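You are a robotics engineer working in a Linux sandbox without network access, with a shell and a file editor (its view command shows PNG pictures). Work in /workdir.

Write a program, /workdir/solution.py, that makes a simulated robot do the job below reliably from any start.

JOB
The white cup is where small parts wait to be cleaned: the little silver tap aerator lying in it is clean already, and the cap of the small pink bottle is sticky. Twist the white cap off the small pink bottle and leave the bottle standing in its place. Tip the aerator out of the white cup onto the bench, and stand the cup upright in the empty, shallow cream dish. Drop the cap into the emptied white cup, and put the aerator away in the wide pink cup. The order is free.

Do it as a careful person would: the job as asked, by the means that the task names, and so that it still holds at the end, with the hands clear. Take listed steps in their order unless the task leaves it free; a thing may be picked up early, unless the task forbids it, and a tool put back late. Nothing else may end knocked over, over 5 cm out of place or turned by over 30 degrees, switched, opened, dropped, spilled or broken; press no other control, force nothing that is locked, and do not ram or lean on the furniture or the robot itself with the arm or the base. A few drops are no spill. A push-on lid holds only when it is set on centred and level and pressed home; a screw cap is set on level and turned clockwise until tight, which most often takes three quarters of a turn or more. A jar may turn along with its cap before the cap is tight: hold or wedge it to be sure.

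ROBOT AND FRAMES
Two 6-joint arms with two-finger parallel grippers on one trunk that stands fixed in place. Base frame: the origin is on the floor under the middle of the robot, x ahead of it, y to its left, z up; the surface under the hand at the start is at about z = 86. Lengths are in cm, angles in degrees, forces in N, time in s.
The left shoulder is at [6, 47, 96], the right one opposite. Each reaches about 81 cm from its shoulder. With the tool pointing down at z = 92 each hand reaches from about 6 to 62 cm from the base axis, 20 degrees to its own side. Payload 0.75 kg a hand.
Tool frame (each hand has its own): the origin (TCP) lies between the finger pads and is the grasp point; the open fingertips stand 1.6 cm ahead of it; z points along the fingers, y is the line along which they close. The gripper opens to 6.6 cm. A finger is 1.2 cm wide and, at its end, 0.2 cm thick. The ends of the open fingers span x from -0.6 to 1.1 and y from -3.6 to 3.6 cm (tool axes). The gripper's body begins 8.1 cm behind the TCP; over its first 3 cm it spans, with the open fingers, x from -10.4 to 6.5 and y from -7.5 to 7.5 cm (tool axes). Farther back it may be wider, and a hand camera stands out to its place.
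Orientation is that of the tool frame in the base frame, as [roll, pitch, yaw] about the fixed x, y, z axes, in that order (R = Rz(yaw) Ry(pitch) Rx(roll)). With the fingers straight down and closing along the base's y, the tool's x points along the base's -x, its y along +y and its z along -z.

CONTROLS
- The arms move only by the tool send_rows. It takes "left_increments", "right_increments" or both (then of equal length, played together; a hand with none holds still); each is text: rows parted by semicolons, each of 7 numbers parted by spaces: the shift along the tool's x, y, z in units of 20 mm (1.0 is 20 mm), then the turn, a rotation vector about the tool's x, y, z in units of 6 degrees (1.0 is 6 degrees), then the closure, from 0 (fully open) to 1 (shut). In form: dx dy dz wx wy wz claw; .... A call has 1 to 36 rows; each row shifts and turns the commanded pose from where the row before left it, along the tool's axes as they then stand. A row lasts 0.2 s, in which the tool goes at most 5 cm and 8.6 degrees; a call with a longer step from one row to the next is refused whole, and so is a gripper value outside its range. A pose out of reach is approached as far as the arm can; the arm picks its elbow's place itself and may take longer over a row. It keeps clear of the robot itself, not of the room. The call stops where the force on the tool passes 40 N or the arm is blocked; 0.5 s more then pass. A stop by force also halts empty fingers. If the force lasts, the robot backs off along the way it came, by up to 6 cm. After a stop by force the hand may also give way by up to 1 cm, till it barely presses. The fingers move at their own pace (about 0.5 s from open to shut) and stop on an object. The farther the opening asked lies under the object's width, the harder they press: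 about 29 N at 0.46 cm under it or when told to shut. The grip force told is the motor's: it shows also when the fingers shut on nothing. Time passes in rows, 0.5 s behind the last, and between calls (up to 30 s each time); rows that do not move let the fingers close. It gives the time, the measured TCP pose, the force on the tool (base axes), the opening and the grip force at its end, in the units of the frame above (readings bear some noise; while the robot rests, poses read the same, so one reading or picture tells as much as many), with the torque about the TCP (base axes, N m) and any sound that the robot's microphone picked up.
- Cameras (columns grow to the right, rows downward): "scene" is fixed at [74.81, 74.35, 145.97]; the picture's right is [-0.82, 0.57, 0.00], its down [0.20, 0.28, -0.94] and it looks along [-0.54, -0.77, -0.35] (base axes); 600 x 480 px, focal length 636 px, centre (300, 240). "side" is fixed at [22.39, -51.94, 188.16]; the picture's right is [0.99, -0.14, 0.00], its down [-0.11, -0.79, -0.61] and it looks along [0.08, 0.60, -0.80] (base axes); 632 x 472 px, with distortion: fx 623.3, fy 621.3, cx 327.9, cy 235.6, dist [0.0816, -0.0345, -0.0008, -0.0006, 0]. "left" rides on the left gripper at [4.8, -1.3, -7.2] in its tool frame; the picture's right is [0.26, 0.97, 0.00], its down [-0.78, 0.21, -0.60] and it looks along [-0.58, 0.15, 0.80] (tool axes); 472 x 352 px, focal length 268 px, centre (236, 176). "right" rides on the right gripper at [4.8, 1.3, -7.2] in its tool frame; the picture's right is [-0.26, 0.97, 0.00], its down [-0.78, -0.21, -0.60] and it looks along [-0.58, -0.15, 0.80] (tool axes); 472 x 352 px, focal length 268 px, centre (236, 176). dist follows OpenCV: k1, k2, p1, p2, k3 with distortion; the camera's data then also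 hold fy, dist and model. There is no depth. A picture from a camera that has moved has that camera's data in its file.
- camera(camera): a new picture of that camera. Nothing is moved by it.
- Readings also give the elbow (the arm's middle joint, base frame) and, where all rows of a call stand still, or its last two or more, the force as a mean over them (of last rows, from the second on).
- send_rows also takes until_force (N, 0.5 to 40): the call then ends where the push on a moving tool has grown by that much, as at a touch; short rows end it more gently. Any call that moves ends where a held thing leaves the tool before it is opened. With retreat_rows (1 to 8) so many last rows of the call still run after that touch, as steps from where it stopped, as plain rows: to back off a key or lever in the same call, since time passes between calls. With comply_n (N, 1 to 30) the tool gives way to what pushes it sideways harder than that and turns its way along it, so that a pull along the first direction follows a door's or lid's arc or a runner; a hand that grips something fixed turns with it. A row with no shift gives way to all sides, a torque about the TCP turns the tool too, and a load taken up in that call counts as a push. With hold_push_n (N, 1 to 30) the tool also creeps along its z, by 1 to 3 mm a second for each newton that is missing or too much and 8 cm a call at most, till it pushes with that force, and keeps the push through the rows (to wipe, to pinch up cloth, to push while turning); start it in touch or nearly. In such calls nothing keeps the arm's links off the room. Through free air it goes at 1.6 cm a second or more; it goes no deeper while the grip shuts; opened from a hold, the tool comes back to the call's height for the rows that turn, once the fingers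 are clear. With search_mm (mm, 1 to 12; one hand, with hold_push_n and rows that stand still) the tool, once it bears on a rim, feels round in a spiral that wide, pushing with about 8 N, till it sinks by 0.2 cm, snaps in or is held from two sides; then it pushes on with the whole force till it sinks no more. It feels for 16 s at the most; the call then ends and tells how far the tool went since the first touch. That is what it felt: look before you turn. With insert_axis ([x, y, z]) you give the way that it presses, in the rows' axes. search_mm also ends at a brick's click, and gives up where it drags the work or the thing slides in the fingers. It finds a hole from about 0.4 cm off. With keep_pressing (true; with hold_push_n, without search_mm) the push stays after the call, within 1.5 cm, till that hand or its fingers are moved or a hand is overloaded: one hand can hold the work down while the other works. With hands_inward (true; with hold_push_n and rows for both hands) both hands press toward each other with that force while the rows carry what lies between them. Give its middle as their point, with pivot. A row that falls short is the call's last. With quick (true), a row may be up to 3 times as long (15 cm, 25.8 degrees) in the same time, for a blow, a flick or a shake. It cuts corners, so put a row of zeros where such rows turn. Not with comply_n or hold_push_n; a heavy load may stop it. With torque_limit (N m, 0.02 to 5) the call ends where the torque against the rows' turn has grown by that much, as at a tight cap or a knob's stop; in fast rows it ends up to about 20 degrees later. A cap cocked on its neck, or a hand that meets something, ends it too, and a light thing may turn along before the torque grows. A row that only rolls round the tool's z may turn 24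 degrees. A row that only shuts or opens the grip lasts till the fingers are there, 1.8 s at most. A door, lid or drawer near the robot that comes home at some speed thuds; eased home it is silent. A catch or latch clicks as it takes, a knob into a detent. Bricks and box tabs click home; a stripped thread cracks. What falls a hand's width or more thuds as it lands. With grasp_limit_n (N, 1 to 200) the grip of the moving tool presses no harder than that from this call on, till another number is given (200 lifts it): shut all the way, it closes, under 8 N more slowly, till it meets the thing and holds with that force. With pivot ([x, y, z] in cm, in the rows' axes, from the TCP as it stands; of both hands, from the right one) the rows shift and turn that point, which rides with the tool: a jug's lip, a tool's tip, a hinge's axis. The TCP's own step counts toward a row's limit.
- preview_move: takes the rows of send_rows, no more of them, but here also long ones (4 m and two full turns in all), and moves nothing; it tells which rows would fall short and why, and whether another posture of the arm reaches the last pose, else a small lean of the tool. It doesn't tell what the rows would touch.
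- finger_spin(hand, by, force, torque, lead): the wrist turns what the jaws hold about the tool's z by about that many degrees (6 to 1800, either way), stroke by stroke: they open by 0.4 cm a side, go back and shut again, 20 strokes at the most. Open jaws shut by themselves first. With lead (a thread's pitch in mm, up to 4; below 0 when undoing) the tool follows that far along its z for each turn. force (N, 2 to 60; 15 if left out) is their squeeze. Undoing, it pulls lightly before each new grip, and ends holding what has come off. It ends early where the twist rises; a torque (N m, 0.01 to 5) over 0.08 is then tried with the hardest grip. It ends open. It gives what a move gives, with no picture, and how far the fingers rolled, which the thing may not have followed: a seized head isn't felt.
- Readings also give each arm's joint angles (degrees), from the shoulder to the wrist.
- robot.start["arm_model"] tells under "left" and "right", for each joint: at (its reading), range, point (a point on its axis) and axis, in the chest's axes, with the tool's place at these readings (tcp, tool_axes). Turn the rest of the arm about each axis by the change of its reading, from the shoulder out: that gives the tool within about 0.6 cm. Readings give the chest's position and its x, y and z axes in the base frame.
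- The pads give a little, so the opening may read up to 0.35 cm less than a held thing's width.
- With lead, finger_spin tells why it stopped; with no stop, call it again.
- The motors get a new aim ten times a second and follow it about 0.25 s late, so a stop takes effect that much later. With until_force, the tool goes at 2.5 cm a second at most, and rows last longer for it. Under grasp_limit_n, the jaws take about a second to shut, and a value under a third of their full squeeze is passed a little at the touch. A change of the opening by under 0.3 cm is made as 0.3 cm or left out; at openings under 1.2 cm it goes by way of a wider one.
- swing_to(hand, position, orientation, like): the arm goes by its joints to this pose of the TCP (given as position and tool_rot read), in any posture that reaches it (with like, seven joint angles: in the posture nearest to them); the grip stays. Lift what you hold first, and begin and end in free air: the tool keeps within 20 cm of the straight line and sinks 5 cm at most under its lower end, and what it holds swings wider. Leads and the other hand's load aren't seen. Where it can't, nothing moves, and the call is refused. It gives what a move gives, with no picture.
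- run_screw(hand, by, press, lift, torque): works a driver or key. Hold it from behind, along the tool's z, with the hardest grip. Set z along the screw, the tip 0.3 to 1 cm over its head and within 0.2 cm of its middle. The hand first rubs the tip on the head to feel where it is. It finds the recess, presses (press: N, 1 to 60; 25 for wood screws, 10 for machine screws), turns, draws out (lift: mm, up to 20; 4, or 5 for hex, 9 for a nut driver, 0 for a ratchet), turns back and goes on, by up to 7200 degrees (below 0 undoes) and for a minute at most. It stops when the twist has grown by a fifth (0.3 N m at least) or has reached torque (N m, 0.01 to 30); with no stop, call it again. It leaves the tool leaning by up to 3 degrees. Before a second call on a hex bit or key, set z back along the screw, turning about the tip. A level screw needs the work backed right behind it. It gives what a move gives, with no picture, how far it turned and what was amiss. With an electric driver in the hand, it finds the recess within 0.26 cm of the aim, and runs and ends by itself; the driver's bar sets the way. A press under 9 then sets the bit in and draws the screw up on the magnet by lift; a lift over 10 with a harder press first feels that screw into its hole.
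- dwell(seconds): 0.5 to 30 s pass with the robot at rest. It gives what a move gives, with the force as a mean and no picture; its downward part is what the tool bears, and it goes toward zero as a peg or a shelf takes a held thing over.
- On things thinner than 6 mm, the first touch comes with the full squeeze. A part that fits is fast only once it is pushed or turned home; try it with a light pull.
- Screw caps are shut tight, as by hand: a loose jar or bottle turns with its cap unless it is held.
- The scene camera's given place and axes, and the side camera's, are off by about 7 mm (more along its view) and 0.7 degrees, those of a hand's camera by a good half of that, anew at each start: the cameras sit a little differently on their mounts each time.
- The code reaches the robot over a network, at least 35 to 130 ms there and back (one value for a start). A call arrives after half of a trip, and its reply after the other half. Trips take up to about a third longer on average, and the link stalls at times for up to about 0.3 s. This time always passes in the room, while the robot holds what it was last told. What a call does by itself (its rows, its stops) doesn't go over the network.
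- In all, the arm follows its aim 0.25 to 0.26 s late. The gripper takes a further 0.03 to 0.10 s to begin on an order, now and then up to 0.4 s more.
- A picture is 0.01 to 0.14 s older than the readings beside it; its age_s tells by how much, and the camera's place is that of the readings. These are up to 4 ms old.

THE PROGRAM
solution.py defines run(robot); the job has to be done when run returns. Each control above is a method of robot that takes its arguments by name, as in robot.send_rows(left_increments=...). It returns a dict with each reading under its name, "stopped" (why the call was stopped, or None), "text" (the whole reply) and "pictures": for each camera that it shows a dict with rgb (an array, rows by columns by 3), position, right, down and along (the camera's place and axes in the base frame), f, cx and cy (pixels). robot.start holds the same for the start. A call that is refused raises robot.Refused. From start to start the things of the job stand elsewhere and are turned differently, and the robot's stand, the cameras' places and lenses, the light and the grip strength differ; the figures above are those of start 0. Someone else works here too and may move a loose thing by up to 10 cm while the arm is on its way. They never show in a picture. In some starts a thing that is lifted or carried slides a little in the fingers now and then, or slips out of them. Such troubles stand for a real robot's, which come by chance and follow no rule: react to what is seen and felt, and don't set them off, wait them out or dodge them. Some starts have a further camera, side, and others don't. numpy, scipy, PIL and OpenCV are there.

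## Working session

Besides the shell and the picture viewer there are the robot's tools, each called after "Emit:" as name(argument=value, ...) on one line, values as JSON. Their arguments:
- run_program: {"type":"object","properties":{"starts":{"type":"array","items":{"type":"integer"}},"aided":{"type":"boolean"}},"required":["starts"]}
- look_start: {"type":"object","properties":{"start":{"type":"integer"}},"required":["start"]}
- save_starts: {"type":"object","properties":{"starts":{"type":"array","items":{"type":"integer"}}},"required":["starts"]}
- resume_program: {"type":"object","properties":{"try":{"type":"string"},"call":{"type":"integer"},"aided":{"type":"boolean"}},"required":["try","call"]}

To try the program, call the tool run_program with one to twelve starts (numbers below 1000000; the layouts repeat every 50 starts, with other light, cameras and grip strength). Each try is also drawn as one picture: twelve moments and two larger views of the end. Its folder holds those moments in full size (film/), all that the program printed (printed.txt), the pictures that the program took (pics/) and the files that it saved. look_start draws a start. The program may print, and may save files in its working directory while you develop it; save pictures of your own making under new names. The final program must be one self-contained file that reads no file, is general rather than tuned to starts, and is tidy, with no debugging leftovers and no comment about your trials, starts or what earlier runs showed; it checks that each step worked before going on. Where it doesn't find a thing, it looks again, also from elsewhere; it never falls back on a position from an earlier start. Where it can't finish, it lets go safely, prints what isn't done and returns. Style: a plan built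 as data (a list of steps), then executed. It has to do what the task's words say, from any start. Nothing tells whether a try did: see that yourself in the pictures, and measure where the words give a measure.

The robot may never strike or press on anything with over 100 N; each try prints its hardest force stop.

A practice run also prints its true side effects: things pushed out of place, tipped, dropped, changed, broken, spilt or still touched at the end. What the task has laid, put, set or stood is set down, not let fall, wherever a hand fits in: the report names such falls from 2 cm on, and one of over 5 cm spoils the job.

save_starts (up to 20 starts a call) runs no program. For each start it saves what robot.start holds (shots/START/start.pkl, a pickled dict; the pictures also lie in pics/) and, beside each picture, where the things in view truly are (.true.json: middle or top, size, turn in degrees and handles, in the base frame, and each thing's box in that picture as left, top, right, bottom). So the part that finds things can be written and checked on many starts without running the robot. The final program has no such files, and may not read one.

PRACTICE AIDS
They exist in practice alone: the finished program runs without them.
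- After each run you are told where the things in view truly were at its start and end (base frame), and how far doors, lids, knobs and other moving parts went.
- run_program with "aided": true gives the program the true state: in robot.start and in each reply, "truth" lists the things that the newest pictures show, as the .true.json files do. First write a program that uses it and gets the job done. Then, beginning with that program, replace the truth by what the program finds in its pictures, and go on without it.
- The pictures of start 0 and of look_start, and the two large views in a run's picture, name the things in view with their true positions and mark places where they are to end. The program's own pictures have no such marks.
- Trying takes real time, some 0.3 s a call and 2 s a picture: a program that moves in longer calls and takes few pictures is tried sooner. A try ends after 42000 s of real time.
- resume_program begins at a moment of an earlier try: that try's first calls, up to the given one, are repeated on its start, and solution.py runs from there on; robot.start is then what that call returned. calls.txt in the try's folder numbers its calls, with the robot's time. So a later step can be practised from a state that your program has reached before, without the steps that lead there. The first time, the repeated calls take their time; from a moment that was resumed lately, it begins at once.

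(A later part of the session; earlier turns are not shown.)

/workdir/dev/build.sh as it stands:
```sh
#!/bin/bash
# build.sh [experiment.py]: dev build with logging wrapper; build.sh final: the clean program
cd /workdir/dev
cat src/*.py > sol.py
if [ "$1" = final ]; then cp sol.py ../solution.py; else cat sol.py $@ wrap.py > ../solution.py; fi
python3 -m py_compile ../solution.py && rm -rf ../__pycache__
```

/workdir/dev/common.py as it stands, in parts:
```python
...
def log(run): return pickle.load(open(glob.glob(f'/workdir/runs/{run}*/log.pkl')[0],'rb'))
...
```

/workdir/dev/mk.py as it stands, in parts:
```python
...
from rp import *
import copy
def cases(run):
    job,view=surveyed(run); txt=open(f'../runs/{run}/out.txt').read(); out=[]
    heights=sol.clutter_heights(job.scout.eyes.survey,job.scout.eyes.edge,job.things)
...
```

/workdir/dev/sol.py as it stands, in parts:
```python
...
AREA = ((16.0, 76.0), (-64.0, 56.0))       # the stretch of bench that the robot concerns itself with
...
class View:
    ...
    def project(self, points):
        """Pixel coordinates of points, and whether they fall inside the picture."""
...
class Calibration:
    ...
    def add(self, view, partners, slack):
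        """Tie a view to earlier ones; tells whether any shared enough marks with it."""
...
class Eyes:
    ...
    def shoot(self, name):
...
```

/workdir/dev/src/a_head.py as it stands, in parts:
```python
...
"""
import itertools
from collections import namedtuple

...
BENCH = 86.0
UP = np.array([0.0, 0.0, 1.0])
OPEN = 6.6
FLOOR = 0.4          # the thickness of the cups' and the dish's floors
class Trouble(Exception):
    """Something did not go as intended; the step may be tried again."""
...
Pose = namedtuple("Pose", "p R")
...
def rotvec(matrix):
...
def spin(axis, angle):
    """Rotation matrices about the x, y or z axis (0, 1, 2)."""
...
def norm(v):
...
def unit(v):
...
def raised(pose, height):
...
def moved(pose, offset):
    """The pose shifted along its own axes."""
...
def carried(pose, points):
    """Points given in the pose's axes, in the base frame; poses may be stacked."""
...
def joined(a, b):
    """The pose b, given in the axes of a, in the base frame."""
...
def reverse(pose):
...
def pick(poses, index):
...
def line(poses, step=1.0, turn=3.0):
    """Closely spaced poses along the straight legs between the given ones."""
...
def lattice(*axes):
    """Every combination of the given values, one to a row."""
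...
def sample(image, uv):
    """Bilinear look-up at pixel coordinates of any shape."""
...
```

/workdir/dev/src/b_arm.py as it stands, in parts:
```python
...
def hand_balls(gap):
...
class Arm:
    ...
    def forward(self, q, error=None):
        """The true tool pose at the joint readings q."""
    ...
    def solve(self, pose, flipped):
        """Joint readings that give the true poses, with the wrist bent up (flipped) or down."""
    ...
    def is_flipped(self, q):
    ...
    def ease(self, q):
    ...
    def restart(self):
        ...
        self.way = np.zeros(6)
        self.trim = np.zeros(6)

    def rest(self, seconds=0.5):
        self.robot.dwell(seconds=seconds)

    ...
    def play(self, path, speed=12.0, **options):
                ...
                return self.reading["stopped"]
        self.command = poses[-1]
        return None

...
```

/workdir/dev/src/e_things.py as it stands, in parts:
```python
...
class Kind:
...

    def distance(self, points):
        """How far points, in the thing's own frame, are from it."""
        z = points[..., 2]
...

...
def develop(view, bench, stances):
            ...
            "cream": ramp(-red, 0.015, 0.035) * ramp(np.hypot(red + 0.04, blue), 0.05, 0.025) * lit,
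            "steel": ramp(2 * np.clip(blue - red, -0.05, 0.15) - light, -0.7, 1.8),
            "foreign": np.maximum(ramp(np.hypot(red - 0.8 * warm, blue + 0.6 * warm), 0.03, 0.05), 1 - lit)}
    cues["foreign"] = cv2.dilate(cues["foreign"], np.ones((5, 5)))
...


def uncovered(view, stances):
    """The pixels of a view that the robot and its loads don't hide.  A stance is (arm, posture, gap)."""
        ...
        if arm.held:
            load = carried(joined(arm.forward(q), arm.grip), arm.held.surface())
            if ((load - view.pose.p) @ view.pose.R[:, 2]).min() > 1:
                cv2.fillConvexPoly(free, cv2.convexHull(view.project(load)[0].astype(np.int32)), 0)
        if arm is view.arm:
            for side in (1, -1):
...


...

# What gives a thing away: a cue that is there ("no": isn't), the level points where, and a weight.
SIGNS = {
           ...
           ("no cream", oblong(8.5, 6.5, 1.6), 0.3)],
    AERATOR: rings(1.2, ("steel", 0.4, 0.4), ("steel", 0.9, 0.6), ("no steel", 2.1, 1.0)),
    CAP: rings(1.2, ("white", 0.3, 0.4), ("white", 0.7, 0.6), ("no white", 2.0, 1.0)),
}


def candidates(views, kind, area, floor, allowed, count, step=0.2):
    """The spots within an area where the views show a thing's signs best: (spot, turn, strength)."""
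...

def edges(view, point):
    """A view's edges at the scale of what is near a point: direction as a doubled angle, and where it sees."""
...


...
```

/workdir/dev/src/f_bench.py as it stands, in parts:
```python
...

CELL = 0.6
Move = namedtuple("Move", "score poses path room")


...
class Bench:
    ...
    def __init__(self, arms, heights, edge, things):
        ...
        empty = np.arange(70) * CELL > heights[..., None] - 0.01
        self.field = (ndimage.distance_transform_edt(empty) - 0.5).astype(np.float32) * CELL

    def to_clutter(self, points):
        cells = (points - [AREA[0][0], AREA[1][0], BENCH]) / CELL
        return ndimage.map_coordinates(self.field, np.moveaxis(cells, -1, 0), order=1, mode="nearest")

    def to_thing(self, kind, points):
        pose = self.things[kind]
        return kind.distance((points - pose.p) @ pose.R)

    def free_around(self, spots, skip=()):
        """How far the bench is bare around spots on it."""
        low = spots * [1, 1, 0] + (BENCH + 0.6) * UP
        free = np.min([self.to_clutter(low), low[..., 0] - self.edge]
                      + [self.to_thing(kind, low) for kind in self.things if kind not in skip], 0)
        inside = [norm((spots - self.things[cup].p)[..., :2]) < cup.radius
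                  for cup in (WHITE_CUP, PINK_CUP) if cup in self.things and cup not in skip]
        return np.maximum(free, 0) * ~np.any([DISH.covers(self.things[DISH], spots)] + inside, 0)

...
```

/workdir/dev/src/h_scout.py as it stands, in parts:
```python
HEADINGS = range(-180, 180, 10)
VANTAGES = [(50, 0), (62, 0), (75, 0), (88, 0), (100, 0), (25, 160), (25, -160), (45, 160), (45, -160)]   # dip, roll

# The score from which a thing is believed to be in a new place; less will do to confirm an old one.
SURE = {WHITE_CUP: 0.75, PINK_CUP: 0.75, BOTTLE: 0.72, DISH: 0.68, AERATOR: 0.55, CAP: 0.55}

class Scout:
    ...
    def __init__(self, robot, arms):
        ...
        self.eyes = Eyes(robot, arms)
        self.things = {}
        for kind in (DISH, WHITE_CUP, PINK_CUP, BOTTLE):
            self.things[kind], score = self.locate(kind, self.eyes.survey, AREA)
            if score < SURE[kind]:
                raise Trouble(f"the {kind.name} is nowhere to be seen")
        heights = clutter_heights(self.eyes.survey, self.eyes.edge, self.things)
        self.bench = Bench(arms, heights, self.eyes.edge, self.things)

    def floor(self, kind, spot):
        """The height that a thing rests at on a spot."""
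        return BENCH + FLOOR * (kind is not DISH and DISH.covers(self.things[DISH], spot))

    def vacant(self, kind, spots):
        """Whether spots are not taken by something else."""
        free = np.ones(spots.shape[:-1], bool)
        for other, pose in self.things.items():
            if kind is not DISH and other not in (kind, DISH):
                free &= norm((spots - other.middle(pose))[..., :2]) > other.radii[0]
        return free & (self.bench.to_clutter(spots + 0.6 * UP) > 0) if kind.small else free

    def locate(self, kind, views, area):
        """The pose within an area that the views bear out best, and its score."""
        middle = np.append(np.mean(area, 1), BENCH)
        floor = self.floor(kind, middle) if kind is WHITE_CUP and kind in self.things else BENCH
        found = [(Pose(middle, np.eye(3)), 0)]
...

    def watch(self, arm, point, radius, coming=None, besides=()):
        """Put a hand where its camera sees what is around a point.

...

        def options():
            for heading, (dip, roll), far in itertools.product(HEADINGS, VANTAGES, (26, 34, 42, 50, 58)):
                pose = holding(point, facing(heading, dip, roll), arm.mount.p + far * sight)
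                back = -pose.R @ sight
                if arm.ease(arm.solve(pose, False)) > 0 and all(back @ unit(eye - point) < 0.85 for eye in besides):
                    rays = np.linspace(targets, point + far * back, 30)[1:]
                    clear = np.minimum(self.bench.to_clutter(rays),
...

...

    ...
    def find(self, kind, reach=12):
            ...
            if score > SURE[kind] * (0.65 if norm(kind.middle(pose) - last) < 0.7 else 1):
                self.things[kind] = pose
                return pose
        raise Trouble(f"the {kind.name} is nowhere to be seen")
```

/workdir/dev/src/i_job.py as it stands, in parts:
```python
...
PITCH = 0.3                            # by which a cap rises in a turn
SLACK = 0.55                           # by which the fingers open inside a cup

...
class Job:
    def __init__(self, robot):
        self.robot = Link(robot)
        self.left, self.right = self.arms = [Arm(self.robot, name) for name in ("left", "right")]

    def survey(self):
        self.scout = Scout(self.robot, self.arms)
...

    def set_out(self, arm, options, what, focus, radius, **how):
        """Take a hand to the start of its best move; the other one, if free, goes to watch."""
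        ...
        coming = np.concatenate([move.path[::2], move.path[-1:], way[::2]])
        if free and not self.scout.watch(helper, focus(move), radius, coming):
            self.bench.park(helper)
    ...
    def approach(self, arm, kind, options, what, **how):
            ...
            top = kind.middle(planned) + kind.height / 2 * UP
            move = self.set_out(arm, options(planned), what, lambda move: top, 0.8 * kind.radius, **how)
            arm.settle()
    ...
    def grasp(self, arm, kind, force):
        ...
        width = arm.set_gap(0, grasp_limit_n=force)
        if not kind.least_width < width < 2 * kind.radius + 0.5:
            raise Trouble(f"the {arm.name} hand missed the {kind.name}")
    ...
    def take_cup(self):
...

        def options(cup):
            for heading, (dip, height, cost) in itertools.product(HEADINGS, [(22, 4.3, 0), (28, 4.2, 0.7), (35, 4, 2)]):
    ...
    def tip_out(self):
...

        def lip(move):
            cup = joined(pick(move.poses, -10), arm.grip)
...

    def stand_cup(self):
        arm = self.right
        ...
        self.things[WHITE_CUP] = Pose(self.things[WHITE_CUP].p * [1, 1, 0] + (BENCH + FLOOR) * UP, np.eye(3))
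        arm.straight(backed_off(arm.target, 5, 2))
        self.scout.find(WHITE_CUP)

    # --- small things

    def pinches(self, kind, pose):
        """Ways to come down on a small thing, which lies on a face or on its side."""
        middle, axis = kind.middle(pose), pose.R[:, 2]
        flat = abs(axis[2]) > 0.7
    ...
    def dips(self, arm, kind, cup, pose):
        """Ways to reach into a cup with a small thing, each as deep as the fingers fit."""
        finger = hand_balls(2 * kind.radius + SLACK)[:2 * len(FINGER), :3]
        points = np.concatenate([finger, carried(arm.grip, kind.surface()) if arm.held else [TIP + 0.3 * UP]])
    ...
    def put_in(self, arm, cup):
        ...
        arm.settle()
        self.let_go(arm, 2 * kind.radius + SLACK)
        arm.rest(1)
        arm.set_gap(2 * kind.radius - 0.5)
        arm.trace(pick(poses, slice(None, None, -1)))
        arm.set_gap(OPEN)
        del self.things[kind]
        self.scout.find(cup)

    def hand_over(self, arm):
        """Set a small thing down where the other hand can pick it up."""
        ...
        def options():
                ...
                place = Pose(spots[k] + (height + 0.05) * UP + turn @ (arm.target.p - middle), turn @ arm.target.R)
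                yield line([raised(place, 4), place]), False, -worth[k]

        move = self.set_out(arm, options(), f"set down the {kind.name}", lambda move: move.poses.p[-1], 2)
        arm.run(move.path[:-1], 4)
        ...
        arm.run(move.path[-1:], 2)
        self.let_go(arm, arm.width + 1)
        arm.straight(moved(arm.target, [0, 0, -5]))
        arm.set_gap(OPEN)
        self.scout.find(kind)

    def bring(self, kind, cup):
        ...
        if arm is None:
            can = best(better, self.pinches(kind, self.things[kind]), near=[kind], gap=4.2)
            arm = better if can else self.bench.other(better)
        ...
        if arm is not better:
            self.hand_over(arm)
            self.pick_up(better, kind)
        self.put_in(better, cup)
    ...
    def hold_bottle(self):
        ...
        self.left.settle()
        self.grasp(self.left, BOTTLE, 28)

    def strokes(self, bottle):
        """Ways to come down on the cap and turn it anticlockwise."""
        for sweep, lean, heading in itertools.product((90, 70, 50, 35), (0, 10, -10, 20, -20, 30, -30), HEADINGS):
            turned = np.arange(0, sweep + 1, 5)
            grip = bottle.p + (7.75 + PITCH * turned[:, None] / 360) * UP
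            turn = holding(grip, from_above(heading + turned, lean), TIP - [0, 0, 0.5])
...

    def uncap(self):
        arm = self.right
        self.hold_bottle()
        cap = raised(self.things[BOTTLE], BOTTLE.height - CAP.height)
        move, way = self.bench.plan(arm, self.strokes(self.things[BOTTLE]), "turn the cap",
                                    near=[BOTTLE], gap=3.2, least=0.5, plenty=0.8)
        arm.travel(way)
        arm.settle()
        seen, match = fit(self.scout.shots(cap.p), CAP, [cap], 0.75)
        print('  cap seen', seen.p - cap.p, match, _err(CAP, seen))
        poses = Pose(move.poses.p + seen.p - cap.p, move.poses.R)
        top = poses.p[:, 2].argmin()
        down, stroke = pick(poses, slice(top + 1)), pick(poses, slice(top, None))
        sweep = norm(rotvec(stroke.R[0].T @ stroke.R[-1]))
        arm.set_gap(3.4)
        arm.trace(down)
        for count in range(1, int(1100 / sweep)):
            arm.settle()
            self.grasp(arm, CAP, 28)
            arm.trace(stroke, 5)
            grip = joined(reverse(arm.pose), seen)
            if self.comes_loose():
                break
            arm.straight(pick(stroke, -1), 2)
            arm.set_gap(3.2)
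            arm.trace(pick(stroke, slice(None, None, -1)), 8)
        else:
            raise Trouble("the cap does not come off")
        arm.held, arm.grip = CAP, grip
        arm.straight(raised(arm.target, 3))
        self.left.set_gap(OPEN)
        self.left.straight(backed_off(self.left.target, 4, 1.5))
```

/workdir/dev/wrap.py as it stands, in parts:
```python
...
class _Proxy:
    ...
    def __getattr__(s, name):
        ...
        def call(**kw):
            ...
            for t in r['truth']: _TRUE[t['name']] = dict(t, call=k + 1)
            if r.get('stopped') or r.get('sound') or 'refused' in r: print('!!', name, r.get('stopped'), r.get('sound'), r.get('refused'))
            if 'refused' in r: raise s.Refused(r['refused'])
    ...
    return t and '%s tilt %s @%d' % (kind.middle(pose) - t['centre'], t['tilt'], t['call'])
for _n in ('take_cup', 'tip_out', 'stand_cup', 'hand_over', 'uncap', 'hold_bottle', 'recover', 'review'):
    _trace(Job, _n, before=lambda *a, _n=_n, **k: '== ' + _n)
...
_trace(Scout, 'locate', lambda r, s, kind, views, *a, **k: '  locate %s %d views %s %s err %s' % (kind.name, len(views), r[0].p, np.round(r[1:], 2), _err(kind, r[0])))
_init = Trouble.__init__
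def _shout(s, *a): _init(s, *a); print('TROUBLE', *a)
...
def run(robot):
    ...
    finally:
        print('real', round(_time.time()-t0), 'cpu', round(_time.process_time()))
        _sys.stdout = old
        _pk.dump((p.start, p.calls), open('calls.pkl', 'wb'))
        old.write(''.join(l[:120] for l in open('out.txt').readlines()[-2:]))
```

View /workdir/view/a.png

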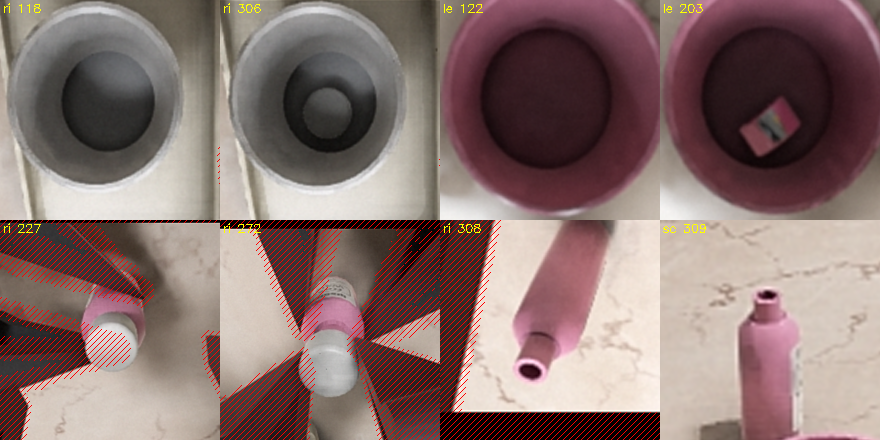

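```bash
cd /workdir/dev; cat > ed.py <<'EOF'
def sub(path, old, new):
    path='/workdir/dev/src/'+path
    s=open(path).read(); assert s.count(old)==1,(path,old,s.count(old)); open(path,'w').write(s.replace(old,new))
def between(path, a, b, new):
    path='/workdir/dev/src/'+path
    s=open(path).read(); assert s.count(a)==1,(a,s.count(a)); i=s.index(a); j=s.index(b,i) if b else len(s); open(path,'w').write(s[:i]+new+s[j:])
EOF
python3 - <<'EOF'
from ed import *
E='e_things.py'
sub('a_head.py','import itertools\n','import copy\nimport itertools\n')
sub(E,'''            "steel": ramp(2 * np.clip(blue - red, -0.05, 0.15) - light, -0.7, 1.8),
''','')
sub(E,'''    AERATOR: rings(1.2, ("steel", 0.4, 0.4), ("steel", 0.9, 0.6), ("no steel", 2.1, 1.0)),
    CAP: rings(1.2, ("white", 0.3, 0.4), ("white", 0.7, 0.6), ("no white", 2.0, 1.0)),
''','')
sub(E,'# What gives a thing away','# What gives a large thing away')
sub(E,'''            load = carried(joined(arm.forward(q), arm.grip), arm.held.surface())
            if ((load - view.pose.p) @ view.pose.R[:, 2]).min() > 1:
                cv2.fillConvexPoly(free, cv2.convexHull(view.project(load)[0].astype(np.int32)), 0)
''','''            blot_out(free, view, carried(joined(arm.forward(q), arm.grip), arm.held.surface())[None])
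''')
sub(E,'''def uncovered(view, stances):''','''def blot_out(mask, view, bodies):
    """Clear the pixels that convex bodies cover; each is given by points on it."""
    ahead = ((bodies - view.pose.p) @ view.pose.R[:, 2]).min(-1) > 1
    for uv in view.project(bodies[ahead])[0].astype(np.int32):
        cv2.fillConvexPoly(mask, cv2.convexHull(uv), 0)


def uncovered(view, stances):''')
between(E,'def candidates(','def edges(','''def sign_scores(views, kind, ground, step):
    """How well the views show a large thing's signs over a grid of spots, and at which turn of it."""
    signs = SIGNS[kind]
    border = int(max(norm(points[:, :2]).max() for _, points, _ in signs) / step) + 2
    xs, ys = (ground[0, 0, k] + step * np.arange(-border, ground.shape[k] + border) for k in (0, 1))
    ground = lattice(xs, ys, ground[0, 0, 2:]).reshape(len(xs), len(ys), 3)
    layers = {}
    for cue, z in {(cue.removeprefix("no "), points[0, 2]) for cue, points, _ in signs}:
        total, seen = np.zeros((2,) + ground.shape[:2], np.float32)
        for view in views:
            strength, free = look_up(view, cue, ground + z * UP)
            steep = ramp(unit(view.pose.p - ground)[..., 2], 0.2, 0.45)
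            total += strength * steep
            seen += free * steep
        layers[cue, z] = total / np.maximum(seen, 1)
        layers["no " + cue, z] = (seen - total) / np.maximum(seen, 1) - 1
    full = sum(weight for cue, _, weight in signs if not cue.startswith("no "))
    turns = np.arange(0, 180 if kind is DISH else 1, 4)
    scores = np.zeros((len(turns),) + ground.shape[:2], np.float32)
    for (k, turn), (cue, points, weight) in itertools.product(enumerate(turns), signs):
        kernel = np.zeros((2 * border + 1,) * 2, np.float32)
        cells = np.round(points @ spin(2, turn).T / step).astype(int) + border
        np.add.at(kernel, (cells[:, 0], cells[:, 1]), weight / full / len(points))
        scores[k] += cv2.filter2D(layers[cue, points[0, 2]], -1, kernel)
    scores = scores[:, border:-border, border:-border]
    return scores.max(0), turns[scores.argmax(0)]


def specks(view, scale):
    """In a rescaled view: how much crisper or bluer a disc of five pixels' radius is than the ring around it.

    Shadows are too soft to count.  A second layer tells how much of disc and ring is in sight."""
    rgb, free = (cv2.resize(image, None, fx=scale, fy=scale, interpolation=cv2.INTER_AREA)
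                 for image in (view.rgb, view.free))
    free = (free > 200).astype(np.float32)
    logs = np.log(cv2.GaussianBlur(rgb.astype(np.float32), (0, 0), 0.5) + 8)
    smooth = cv2.GaussianBlur(logs[..., 1] * free, (0, 0), 1.3) / (cv2.GaussianBlur(free, (0, 0), 1.3) + 1e-4)
    red, _, blue = np.moveaxis(logs - np.log(cv2.medianBlur(rgb, 23) + np.float32(8)), -1, 0)
    odd = ramp(np.abs(logs[..., 1] - smooth) + 0.7 * np.clip(blue - red, 0, 0.12), 0.025, 0.1) * free
    far = np.hypot(*np.mgrid[-11:12, -11:12])
    (disc, disc_seen), (ring, ring_seen) = (
        [cv2.filter2D(image, -1, zone / zone.sum(), borderType=cv2.BORDER_CONSTANT) for image in (odd, free)]
        for zone in (far < 5.2, (far > 8) & (far < 11)))
    weight = ramp(disc_seen, 0.4, 0.8) * ramp(ring_seen, 0.15, 0.5)
    return np.dstack([(disc / (disc_seen + 0.02) - ring / (ring_seen + 0.02)) * weight, weight])


def speck_scores(views, kind, ground):
    """How much something of a small thing's size stands out from the bench over a grid of spots."""
    total = np.zeros(ground.shape[:-1] + (2,))
    for view in views:
        uv, seen = view.project(ground + UP)
        seen &= unit(view.pose.p - ground)[..., 2] > 0.2
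        scales = 5 / 1.3 ** np.round(np.emath.logn(1.3, kind.radius * view.focal / norm(ground - view.pose.p)))
        for scale in np.unique(scales[seen]):
            here = seen & (scales == scale)
            total[here] += sample(specks(view, scale), uv[here] * scale)
    return total[..., 0] / (total[..., 1] + 0.7), np.zeros(ground.shape[:-1])


def candidates(views, kind, area, floor, allowed, count, step=0.2):
    """The likeliest spots for a thing within an area, each as (spot, turn, strength)."""
    xs, ys = (np.arange(low, high, step) for low, high in area)
    ground = lattice(xs, ys, [floor]).reshape(len(xs), len(ys), 3)
    scores, turns = speck_scores(views, kind, ground) if kind.small else sign_scores(views, kind, ground, step)
    scores = np.where(allowed(ground), scores, -np.inf)
    peaks = sorted(map(tuple, np.argwhere((scores == ndimage.maximum_filter(scores, 13)) & (scores > 0.03))),
                   key=lambda cell: -scores[cell])
    return [(ground[cell], turns[cell], scores[cell]) for cell in peaks[:count]]


''')
sub(E,'''    def distance(self, points):
        """How far points, in''','''    def bodies(self):
        """Convex parts that together hide what it hides, each as points on it."""
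        return self.surface()[None]

    def distance(self, points):
        """How far points, in''')
sub(E,'''    def distance(self, points):
        """Only its wall''','''    def bodies(self):
        wall = np.stack([oblong(*(self.HALF - inset), z) for inset in (0, 0.5) for z in (0, self.height)], 1)
        return np.concatenate([wall, np.roll(wall, 1, 0)], 1)

    def distance(self, points):
        """Only its wall''')
B='f_bench.py'
sub(B,'''.astype(np.float32) * CELL

''','''.astype(np.float32) * CELL
        cells = np.argwhere(heights > 0)
        corners = lattice([-0.5, 0.5], [-0.5, 0.5], [0, 1]) * CELL
        self.columns = np.array([corners * [1, 1, heights[i, j] / CELL] + [i * CELL, j * CELL, 0]
                                 for i, j in cells]).reshape(-1, 8, 3) + ORIGIN

    def bare(self, view, sought):
        """A copy of a view in which everything known but the sought thing is out of sight."""
        view = copy.copy(view)
        free = view.free.copy()
        blot_out(free, view, self.columns)
        for kind, pose in self.things.items():
            if kind is not sought:
                blot_out(free, view, carried(pose, kind.bodies()))
        view.free, view.edges = cv2.erode(free, np.ones((3, 3))), {}
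        return view

''')
sub(B,'cells = (points - [AREA[0][0], AREA[1][0], BENCH]) / CELL','cells = (points - ORIGIN) / CELL')
sub(B,'CELL = 0.6\n','CELL = 0.6\nORIGIN = np.array([AREA[0][0], AREA[1][0], BENCH])\n')
H='h_scout.py'
sub(H,'''        return free & (self.bench.to_clutter(spots + 0.6 * UP) > 0) if kind.small else free
''','''        return free & (spots[..., 0] > self.eyes.edge - 2)
''')
sub(H,'''        middle = np.append(np.mean(area, 1), BENCH)
''','''        if kind.small:
            views = [self.bench.bare(view, kind) for view in views]
        middle = np.append(np.mean(area, 1), BENCH)
''')
sub(H,'AERATOR: 0.55, CAP: 0.55','AERATOR: 0.68, CAP: 0.68')
sub(H,'''        raise Trouble(f"the {kind.name} is nowhere to be seen")


''','''        raise Trouble(f"the {kind.name} is nowhere to be seen")

    def look_into(self, cup):
        """How much outline shows on a cup's floor, seen from straight above."""
        floor = self.things[cup].p + FLOOR * UP
        for arm in sorted((arm for arm in self.arms if arm.gap == OPEN), key=lambda arm: norm(arm.shoulder - floor)):
            if self.watch(arm, floor + cup.height * UP, 1, steepness=0.985):
                arm.rest()
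                view = self.eyes.shoot(arm.name)
                pose, match = fit([view], cup, [self.things[cup]], 0.6)
                if match > 0.25:
                    disc = lattice(*[np.arange(-3, 3, 0.06)] * 2, [FLOOR])
                    disc = pose.p + disc[norm(disc[:, :2]) < cup.radii[0] - cup.wall - 0.4]
                    found = sample(edges(view, floor), view.project(disc)[0])
                    return (norm(found[:, :2]) > 0.45).sum() * 0.06 ** 2
        raise Trouble(f"no hand can look into the {cup.name}")


''')
sub(H,'''def watch(self, arm, point, radius, coming=None, besides=()):''','''def watch(self, arm, point, radius, coming=None, besides=(), steepness=0):''')
sub(H,'''(26, 34, 42, 50, 58)):''','''(18, 26, 34, 42, 50, 58)):''')
sub(H,'''                if arm.ease(arm.solve(pose, False)) > 0 and all(back @ unit(eye - point) < 0.85 for eye in besides):
''','''                fresh = all(back @ unit(eye - point) < 0.85 for eye in besides)
                if fresh and back[2] > steepness and far > 16 + 2 * radius - 1 and arm.ease(arm.solve(pose, False)) > 0:
''')
sub(H,'far > 16 + 2 * radius - 1','far > 15 + 2 * radius')
sub(H,'(88, 0), (100, 0), (25, 160), (25, -160), (45, 160), (45, -160)]   # dip, roll','(88, 0), (100, 0), (108, 0),          # dip, roll\n            (25, 160), (25, -160), (45, 160), (45, -160)]')

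J='i_job.py'
sub(J,'width < 2 * kind.radius + 0.5','width < 2 * kind.radius + 0.15')
sub(J,'''        if free and not self.scout.watch(helper, focus(move), radius, coming):''','''        if free and (focus is None or not self.scout.watch(helper, focus, radius, coming)):''')
sub(J,'def set_out(self, arm, options, what, focus, radius, **how):','def set_out(self, arm, options, what, focus=None, radius=0, **how):')
sub(J,'what, lambda move: top, 0.8','what, top, 0.8')
between(J,'        def lip(move):','    def stand_cup','''        move = self.set_out(arm, options(), "tip the white cup")
        slow = np.argmax((move.poses.R @ arm.grip.R)[:, 2, 2] < np.cos(np.radians(95)))
        arm.run(move.path[:slow], 4)
        arm.settle()
        arm.rest(1.5)
        arm.run(move.path[slow:], 1)
        arm.rest(1.5)
        cup = joined(arm.target, arm.grip)
        out = unit(cup.R[:, 2] * [1, 1, 0])
        self.things[AERATOR] = Pose((cup.p + 10 * out) * [1, 1, 0] + BENCH * UP, np.eye(3))
        away = 3.5 * UP - 2 * out
        arm.straight(Pose(arm.target.p + away, arm.target.R), 1.5)
        arm.trace(Pose(move.poses.p[::-1] + away, move.poses.R[::-1]), 8)

    def is_tipped_out(self):
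        if not self.emptied and AERATOR in self.things:
            self.scout.watch(self.left, self.things[AERATOR].p, 7)
            self.scout.find(AERATOR, 16)
            self.emptied = True
        return self.emptied

''')
sub(J,'''for name in ("left", "right")]
''','''for name in ("left", "right")]
        self.emptied = False
''')
sub(J,'''        arm.straight(backed_off(arm.target, 5, 2))
        self.scout.find(WHITE_CUP)
''','''        arm.straight(backed_off(arm.target, 5, 2))

    def stands_in_dish(self):
        if WHITE_CUP not in self.things:
            return False
        cup = self.scout.find(WHITE_CUP)
        return DISH.covers(self.scout.find(DISH), cup.p + circle(WHITE_CUP.radii[0], 0)).all()
''')
sub(J,'''        finger = hand_balls(2 * kind.radius + SLACK)''','''        finger = hand_balls((arm.width if arm.held else 2 * kind.radius) + SLACK)''')
sub(J,'''        self.let_go(arm, 2 * kind.radius + SLACK)
        arm.rest(1)
        arm.set_gap(2 * kind.radius - 0.5)
''','''        width = arm.width
        self.let_go(arm, width + SLACK)
        arm.rest(1)
        arm.set_gap(width - 0.1)
''')
sub(J,'''        del self.things[kind]
        self.scout.find(cup)
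''','''
    def lies_in(self, kind, cup):
        if any(arm.held is kind for arm in self.arms):
            return False
        self.things.setdefault(kind, self.scout.find(cup))
        if self.scout.look_into(cup) < 0.25:
            return False
        del self.things[kind]
        return True
''')
sub(J,'''f"set down the {kind.name}", lambda move: move.poses.p[-1], 2)''','''f"set down the {kind.name}")''')
sub(J,'''        self.let_go(arm, arm.width + 1)
        arm.straight(moved(arm.target, [0, 0, -5]))
        arm.set_gap(OPEN)
        self.scout.find(kind)
''','''        self.let_go(arm, min(arm.width + 1, OPEN))
        self.withdraw(arm)
''')
between(J,'    def hand_over(','        def options','''    def set_down(self, arm):
        """Set what a hand holds on the bench, if it can be, where both hands reach it."""
        kind = arm.held
        load = joined(arm.target, arm.grip)
        middle = kind.middle(load)
        height = kind.height / 2 if abs(load.R[2, 2]) > 0.7 else kind.radius
        spots = lattice(np.arange(22, 46, 1.5), np.arange(-30, 30.1, 1.5), [BENCH])
        free = self.bench.free_around(spots) - kind.radius
        far = np.max([norm(spots - one.shoulder) for one in self.arms], 0)
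        worth = np.minimum(free, 5) + 5 * np.minimum(free - 1, 0) - np.maximum(far - 54, 0) / 3

''')
sub(J,'yield line([raised(place, 4), place]), False, -worth[k]','yield line([raised(place, 4), place]), not kind.small, -worth[k]')
sub(J,'            self.hand_over(arm)\n','            self.set_down(arm)\n')
sub(J,'self.pinches(kind, self.things[kind]), near=[kind], gap=4.2','self.pinches(kind, self.scout.find(kind, 16)), near=[kind], gap=4.2')
sub(J,'''        self.grasp(self.left, BOTTLE, 28)
''','''        self.grasp(self.left, BOTTLE, 28)
        self.left.straight(raised(self.left.target, -0.45), 2)
        self.left.relax()
''')
sub(J,'(7.75 + PITCH','(7.9 + PITCH')
between(J,'    def uncap(self):',None,'''    def uncap(self):
        arm = self.right
        self.bench.park(arm)
        self.hold_bottle()
        expected = raised(self.things[BOTTLE], BOTTLE.height - CAP.height)
        move = self.set_out(arm, self.strokes(self.things[BOTTLE]), "turn the cap",
                            near=[BOTTLE], gap=3.2, least=0.5, plenty=0.8)
        arm.settle()
        cap, match = fit(self.scout.shots(expected.p), CAP, [expected], 0.75)
        if match < 0.15:
            raise Trouble("the cap is not where the bottle was taken")
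        poses = Pose(move.poses.p + cap.p - expected.p, move.poses.R)
        lowest = poses.p[:, 2].argmin()
        down, stroke = pick(poses, slice(lowest + 1)), pick(poses, slice(lowest, None))
        sweep = norm(rotvec(stroke.R[0].T @ stroke.R[-1]))
        arm.set_gap(3.4)
        arm.trace(down)
        for turned in np.arange(0, 1100, sweep):
            stroke = raised(stroke, PITCH * sweep / 360 * (0 < turned < 400))
            arm.trace(pick(stroke, slice(1)))
            arm.settle()
            self.grasp(arm, CAP, 28)
            arm.trace(stroke, 5)
            grip = joined(reverse(arm.pose), raised(cap, PITCH * min(turned + sweep, 400) / 360))
            if self.comes_loose():
                break
            arm.straight(pick(stroke, -1), 2)
            arm.set_gap(3.2)
            arm.trace(pick(stroke, slice(None, None, -1)), 8)
        else:
            raise Trouble("the cap does not come off")
        arm.held, arm.grip = CAP, grip
        arm.straight(raised(arm.target, 3))
        self.left.straight(raised(self.left.target, 0.3), 2)
        self.left.set_gap(OPEN)
        self.withdraw(self.left)

    def is_uncapped(self):
        """Whether the bottle stands with its pink neck showing."""
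        neck = self.scout.find(BOTTLE).p + np.concatenate([circle(0.5, z, 8) for z in (7.2, 7.6)])
        pink, seen = np.sum([look_up(view, "pink", neck) for view in self.scout.views], (0, 2))
        return self.right.held is CAP or pink > 0.35 * seen

    # --- working through the plan

    def withdraw(self, arm):
        """Draw an empty hand back from where it has worked, and open it."""
        start = arm.target
        options = [(line([start, raised(moved(start, [0, 0, -back]), up)]), arm.is_flipped(arm.aim), -back / 10)
                   for back, up in ((5, 0), (5, 1.5), (3, 3), (2, 0), (0, 4))]
        for move in self.bench.rank(arm, options, least=-9)[:1]:
            arm.run(move.path, 4)
        arm.set_gap(OPEN)

    def recover(self):
        """Note what the hands have lost, and get the empty ones out of the way."""
        for arm in self.arms[::-1]:
            if arm.held and arm.set_gap(0) < arm.held.least_width:
                below = arm.held.middle(joined(arm.pose, arm.grip)) * [1, 1, 0] + BENCH * UP
                self.things[arm.held], arm.held = Pose(below, np.eye(3)), None
            if not arm.held and np.abs(arm.aim - arm.home).max() > 1:
                if arm.gap < OPEN:
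                    arm.set_gap(min(arm.width + SLACK, OPEN))
                self.withdraw(arm)
            if arm.adrift:
                arm.swing(arm.aim)
        self.bench.park(*(arm for arm in self.arms if not arm.held))

    def manage(self, action, *arguments):
        """An action's result, or None after a trouble, from which the hands have then recovered."""
        try:
            return action(self, *arguments)
        except Trouble:
            if action is not Job.recover:
                self.manage(Job.recover)
        return None

    def attempt(self, step):
        for _ in range(TRIES):
            self.manage(step.action, *step.things)
            if self.manage(step.check, *step.things):
                return True
        self.let_go_of_all()
        return False

    def let_go_of_all(self):
        for arm in TRIES * self.arms:
            if arm.held:
                self.manage(Job.set_down, arm)

    def work(self, plan):
        """Take the steps in turn, and again those that don't hold in the end.  Returns the ones left undone."""
        undone = list(plan)
        for _ in range(ROUNDS):
            for step in list(undone):
                if all(other.name not in step.needs for other in undone) and self.attempt(step):
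                    undone.remove(step)
            self.let_go_of_all()
            undone = [step for step in plan if step in undone or not self.manage(step.check, *step.things)]
            if not undone:
                break
        self.manage(Job.recover)
        return undone


Step = namedtuple("Step", "name task action check things needs")

PLAN = [
    Step("empty", "tip the aerator out of the white cup", Job.tip_out, Job.is_tipped_out, (), ()),
    Step("stand", "stand the white cup in the dish", Job.stand_cup, Job.stands_in_dish, (), ("empty",)),
    Step("store", "put the aerator in the pink cup", Job.bring, Job.lies_in, (AERATOR, PINK_CUP), ("empty",)),
    Step("uncap", "twist the cap off the bottle", Job.uncap, Job.is_uncapped, (), ()),
    Step("soak", "drop the cap into the white cup", Job.bring, Job.lies_in, (CAP, WHITE_CUP), ("empty", "uncap")),
]


def run(robot):
    job = Job(robot)
    try:
        job.survey()
        undone = job.work(PLAN)
    except Trouble as trouble:
        print(f"Stopped: {trouble}.")
        undone = PLAN
    for step in undone:
        print(f"Not done: {step.task}.")
''')
sub(J,'''SLACK = 0.55 ''','''TRIES, ROUNDS = 4, 3                   # at one step, and through the whole plan
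SLACK = 0.55 ''')
sub(H,'''                self.things[kind] = pose
''','''                self.things[kind], self.views = pose, views
''')
sub(H,'''        self.things = {}
''','''        self.things = {}
        self.views = self.eyes.survey        # in which a thing was last found
''')
A='b_arm.py'
sub(A,'''        self.trim = np.zeros(6)

''','''        self.trim = np.zeros(6)
        self.adrift = True                # until a swing has set the command outright

''')
sub(A,'''        self.command = pose
''','''        self.command, self.adrift = pose, False
''')
EOF
python3 - <<'EOF'
s=open('/workdir/dev/wrap.py').read()
s=s.replace("'hand_over', 'uncap', 'hold_bottle', 'recover', 'review'","'set_down', 'uncap', 'hold_bottle', 'recover'")
s=s.replace("_init = Trouble.__init__","""for _n in ('is_tipped_out', 'stands_in_dish', 'lies_in', 'is_uncapped'):
    _trace(Job, _n, lambda r, *a, _n=_n: '-- %s %s %s' % (_n, [k.name for k in a[1:2]], r))
_trace(Job, 'comes_loose', lambda r, j: '  loose %s %s cap %s bottle %s' % (r, j.right.width, _tell(CAP), _tell(BOTTLE)))
_trace(Scout, 'look_into', lambda r, s, cup: '  look_into %s %.2f' % (cup.name, r))
_init = Trouble.__init__""")
s=s.replace("print('!!', name, r.get('stopped'), r.get('sound'), r.get('refused'))","print('!!', name, r.get('stopped'), r.get('sound'), r.get('refused'), '|', r.get('text', '')[:200].replace(chr(10), ' '))")
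s=s.replace("        print('real',","        print('END', *['%s %s;' % (k.name, _tell(k)) for k in (WHITE_CUP, CAP, AERATOR)])\n        print('real',")
s=s.replace("readlines()[-2:]","readlines()[-1:]")
open('/workdir/dev/wrap.py','w').write(s)
EOF
cat > t22.py <<'EOF'
from off import *
import glob
KINDS={k.name:k for k in (WHITE_CUP,PINK_CUP,BOTTLE,DISH)}
import types
for f in sorted(glob.glob('/tmp/case_*.pkl')):
    heights,edge,survey,th0,cs=pickle.load(open(f,'rb'))
    for run,n,views,th,T in cs:
        sc=Scout.__new__(Scout); sc.things={KINDS[k]:p for k,p in th.items()}; sc.eyes=types.SimpleNamespace(edge=edge); sc.bench=Bench([],heights,edge,sc.things)
        pose,s=sc.locate(AERATOR,views,around(T['centre'],16)); e=(AERATOR.middle(pose)-T['centre'])[:2]
        v=sc.vacant; sc.vacant=lambda k,g: v(k,g)&(norm((g-T['centre'])[...,:2])>3.5)
        p2,s2=sc.locate(AERATOR,views,around(T['centre'],16))
        print(run,n,T['tilt'],'score %.2f'%s,e,'lying',abs(pose.R[2,2])<.5,'| false %.2f'%s2,p2.p[:2].round())
EOF
python3 t22.py
```

```text
009_start0 89 90 score 0.46 [-15.67  -0.73] lying True | false 0.46 [ 19. -34.]
009_start0 118 90 score 0.92 [-0.  -0.2] lying True | false 0.38 [ 19. -43.]
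009_start0 138 90 score 0.88 [0.04 0.08] lying True | false 0.56 [37. 13.]
009_start0 145 90 score 0.87 [ 0.04 -0.06] lying True | false 0.66 [ 19. -13.]
009_start3 88 180 score 0.89 [ 0.23 -0.1 ] lying False | false 0.57 [ 25. -44.]
009_start3 118 180 score 1.09 [ 0.08 -0.04] lying False | false 0.37 [ 24. -20.]
009_start3 137 180 score 1.13 [-0.15  0.05] lying False | false 0.48 [37. -8.]
009_start3 149 180 score 1.22 [-0.11  0.01] lying False | false 0.47 [25. -6.]
009_start4 89 90 score 0.80 [-0.19 -0.41] lying True | false 0.48 [ 61. -34.]
009_start4 121 90 score 0.99 [-0.05 -0.4 ] lying True | false 0.40 [ 61. -34.]
009_start4 144 90 score 0.98 [-0.16 -0.09] lying True | false 0.59 [24. 15.]
009_start4 153 90 score 1.00 [-0.07 -0.02] lying True | false 0.52 [24. 15.]
010_start0 89 90 score 0.80 [ 0.11 -0.06] lying True | false 0.44 [ 20. -29.]
010_start51 91 90 score 1.01 [ 0.23 -0.07] lying True | false 0.59 [ 43. -44.]
010_start51 132 90 score 0.78 [ 0.29 -0.13] lying True | false 0.45 [ 19. -35.]
010_start51 158 90 score 0.89 [0.05 0.21] lying True | false 0.49 [19. -7.]
010_start51 168 90 score 0.89 [0.33 0.01] lying True | false 0.50 [ 19. -11.]
010_start54 91 90 score 0.86 [-0.23 -0.55] lying True | false 0.56 [42. -0.]
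010_start54 96 90 score 0.86 [ 0.05 -0.4 ] lying True | false 0.48 [ 25. -28.]
010_start54 101 90 score 0.94 [ 0.04 -0.46] lying True | false 0.46 [40. -2.]
010_start54 129 90 score 0.83 [-0.18 -0.06] lying False | false 0.47 [ 24. -31.]
```

```bash
cd /workdir/dev; python3 - <<'EOF'
from ed import *
sub('h_scout.py','self.eyes.edge - 2)','self.eyes.edge)')
sub('h_scout.py','AERATOR: 0.68, CAP: 0.68','AERATOR: 0.72, CAP: 0.72')
EOF
./build.sh; cat > show.sh <<'EOF'
#!/bin/bash
# show.sh RUN: the gist of each start's log
for d in /workdir/runs/$1_start*; do echo "## $(basename $d)"; grep -E 'TROUBLE|!!|Not done|Stopped|Traceback|Error|^\[[0-9]*\] -- .*(False|None)|END|real' $d/out.txt | cut -c1-${2:-220}; done
EOF
chmod +x show.sh
```

```text
(no output)
```

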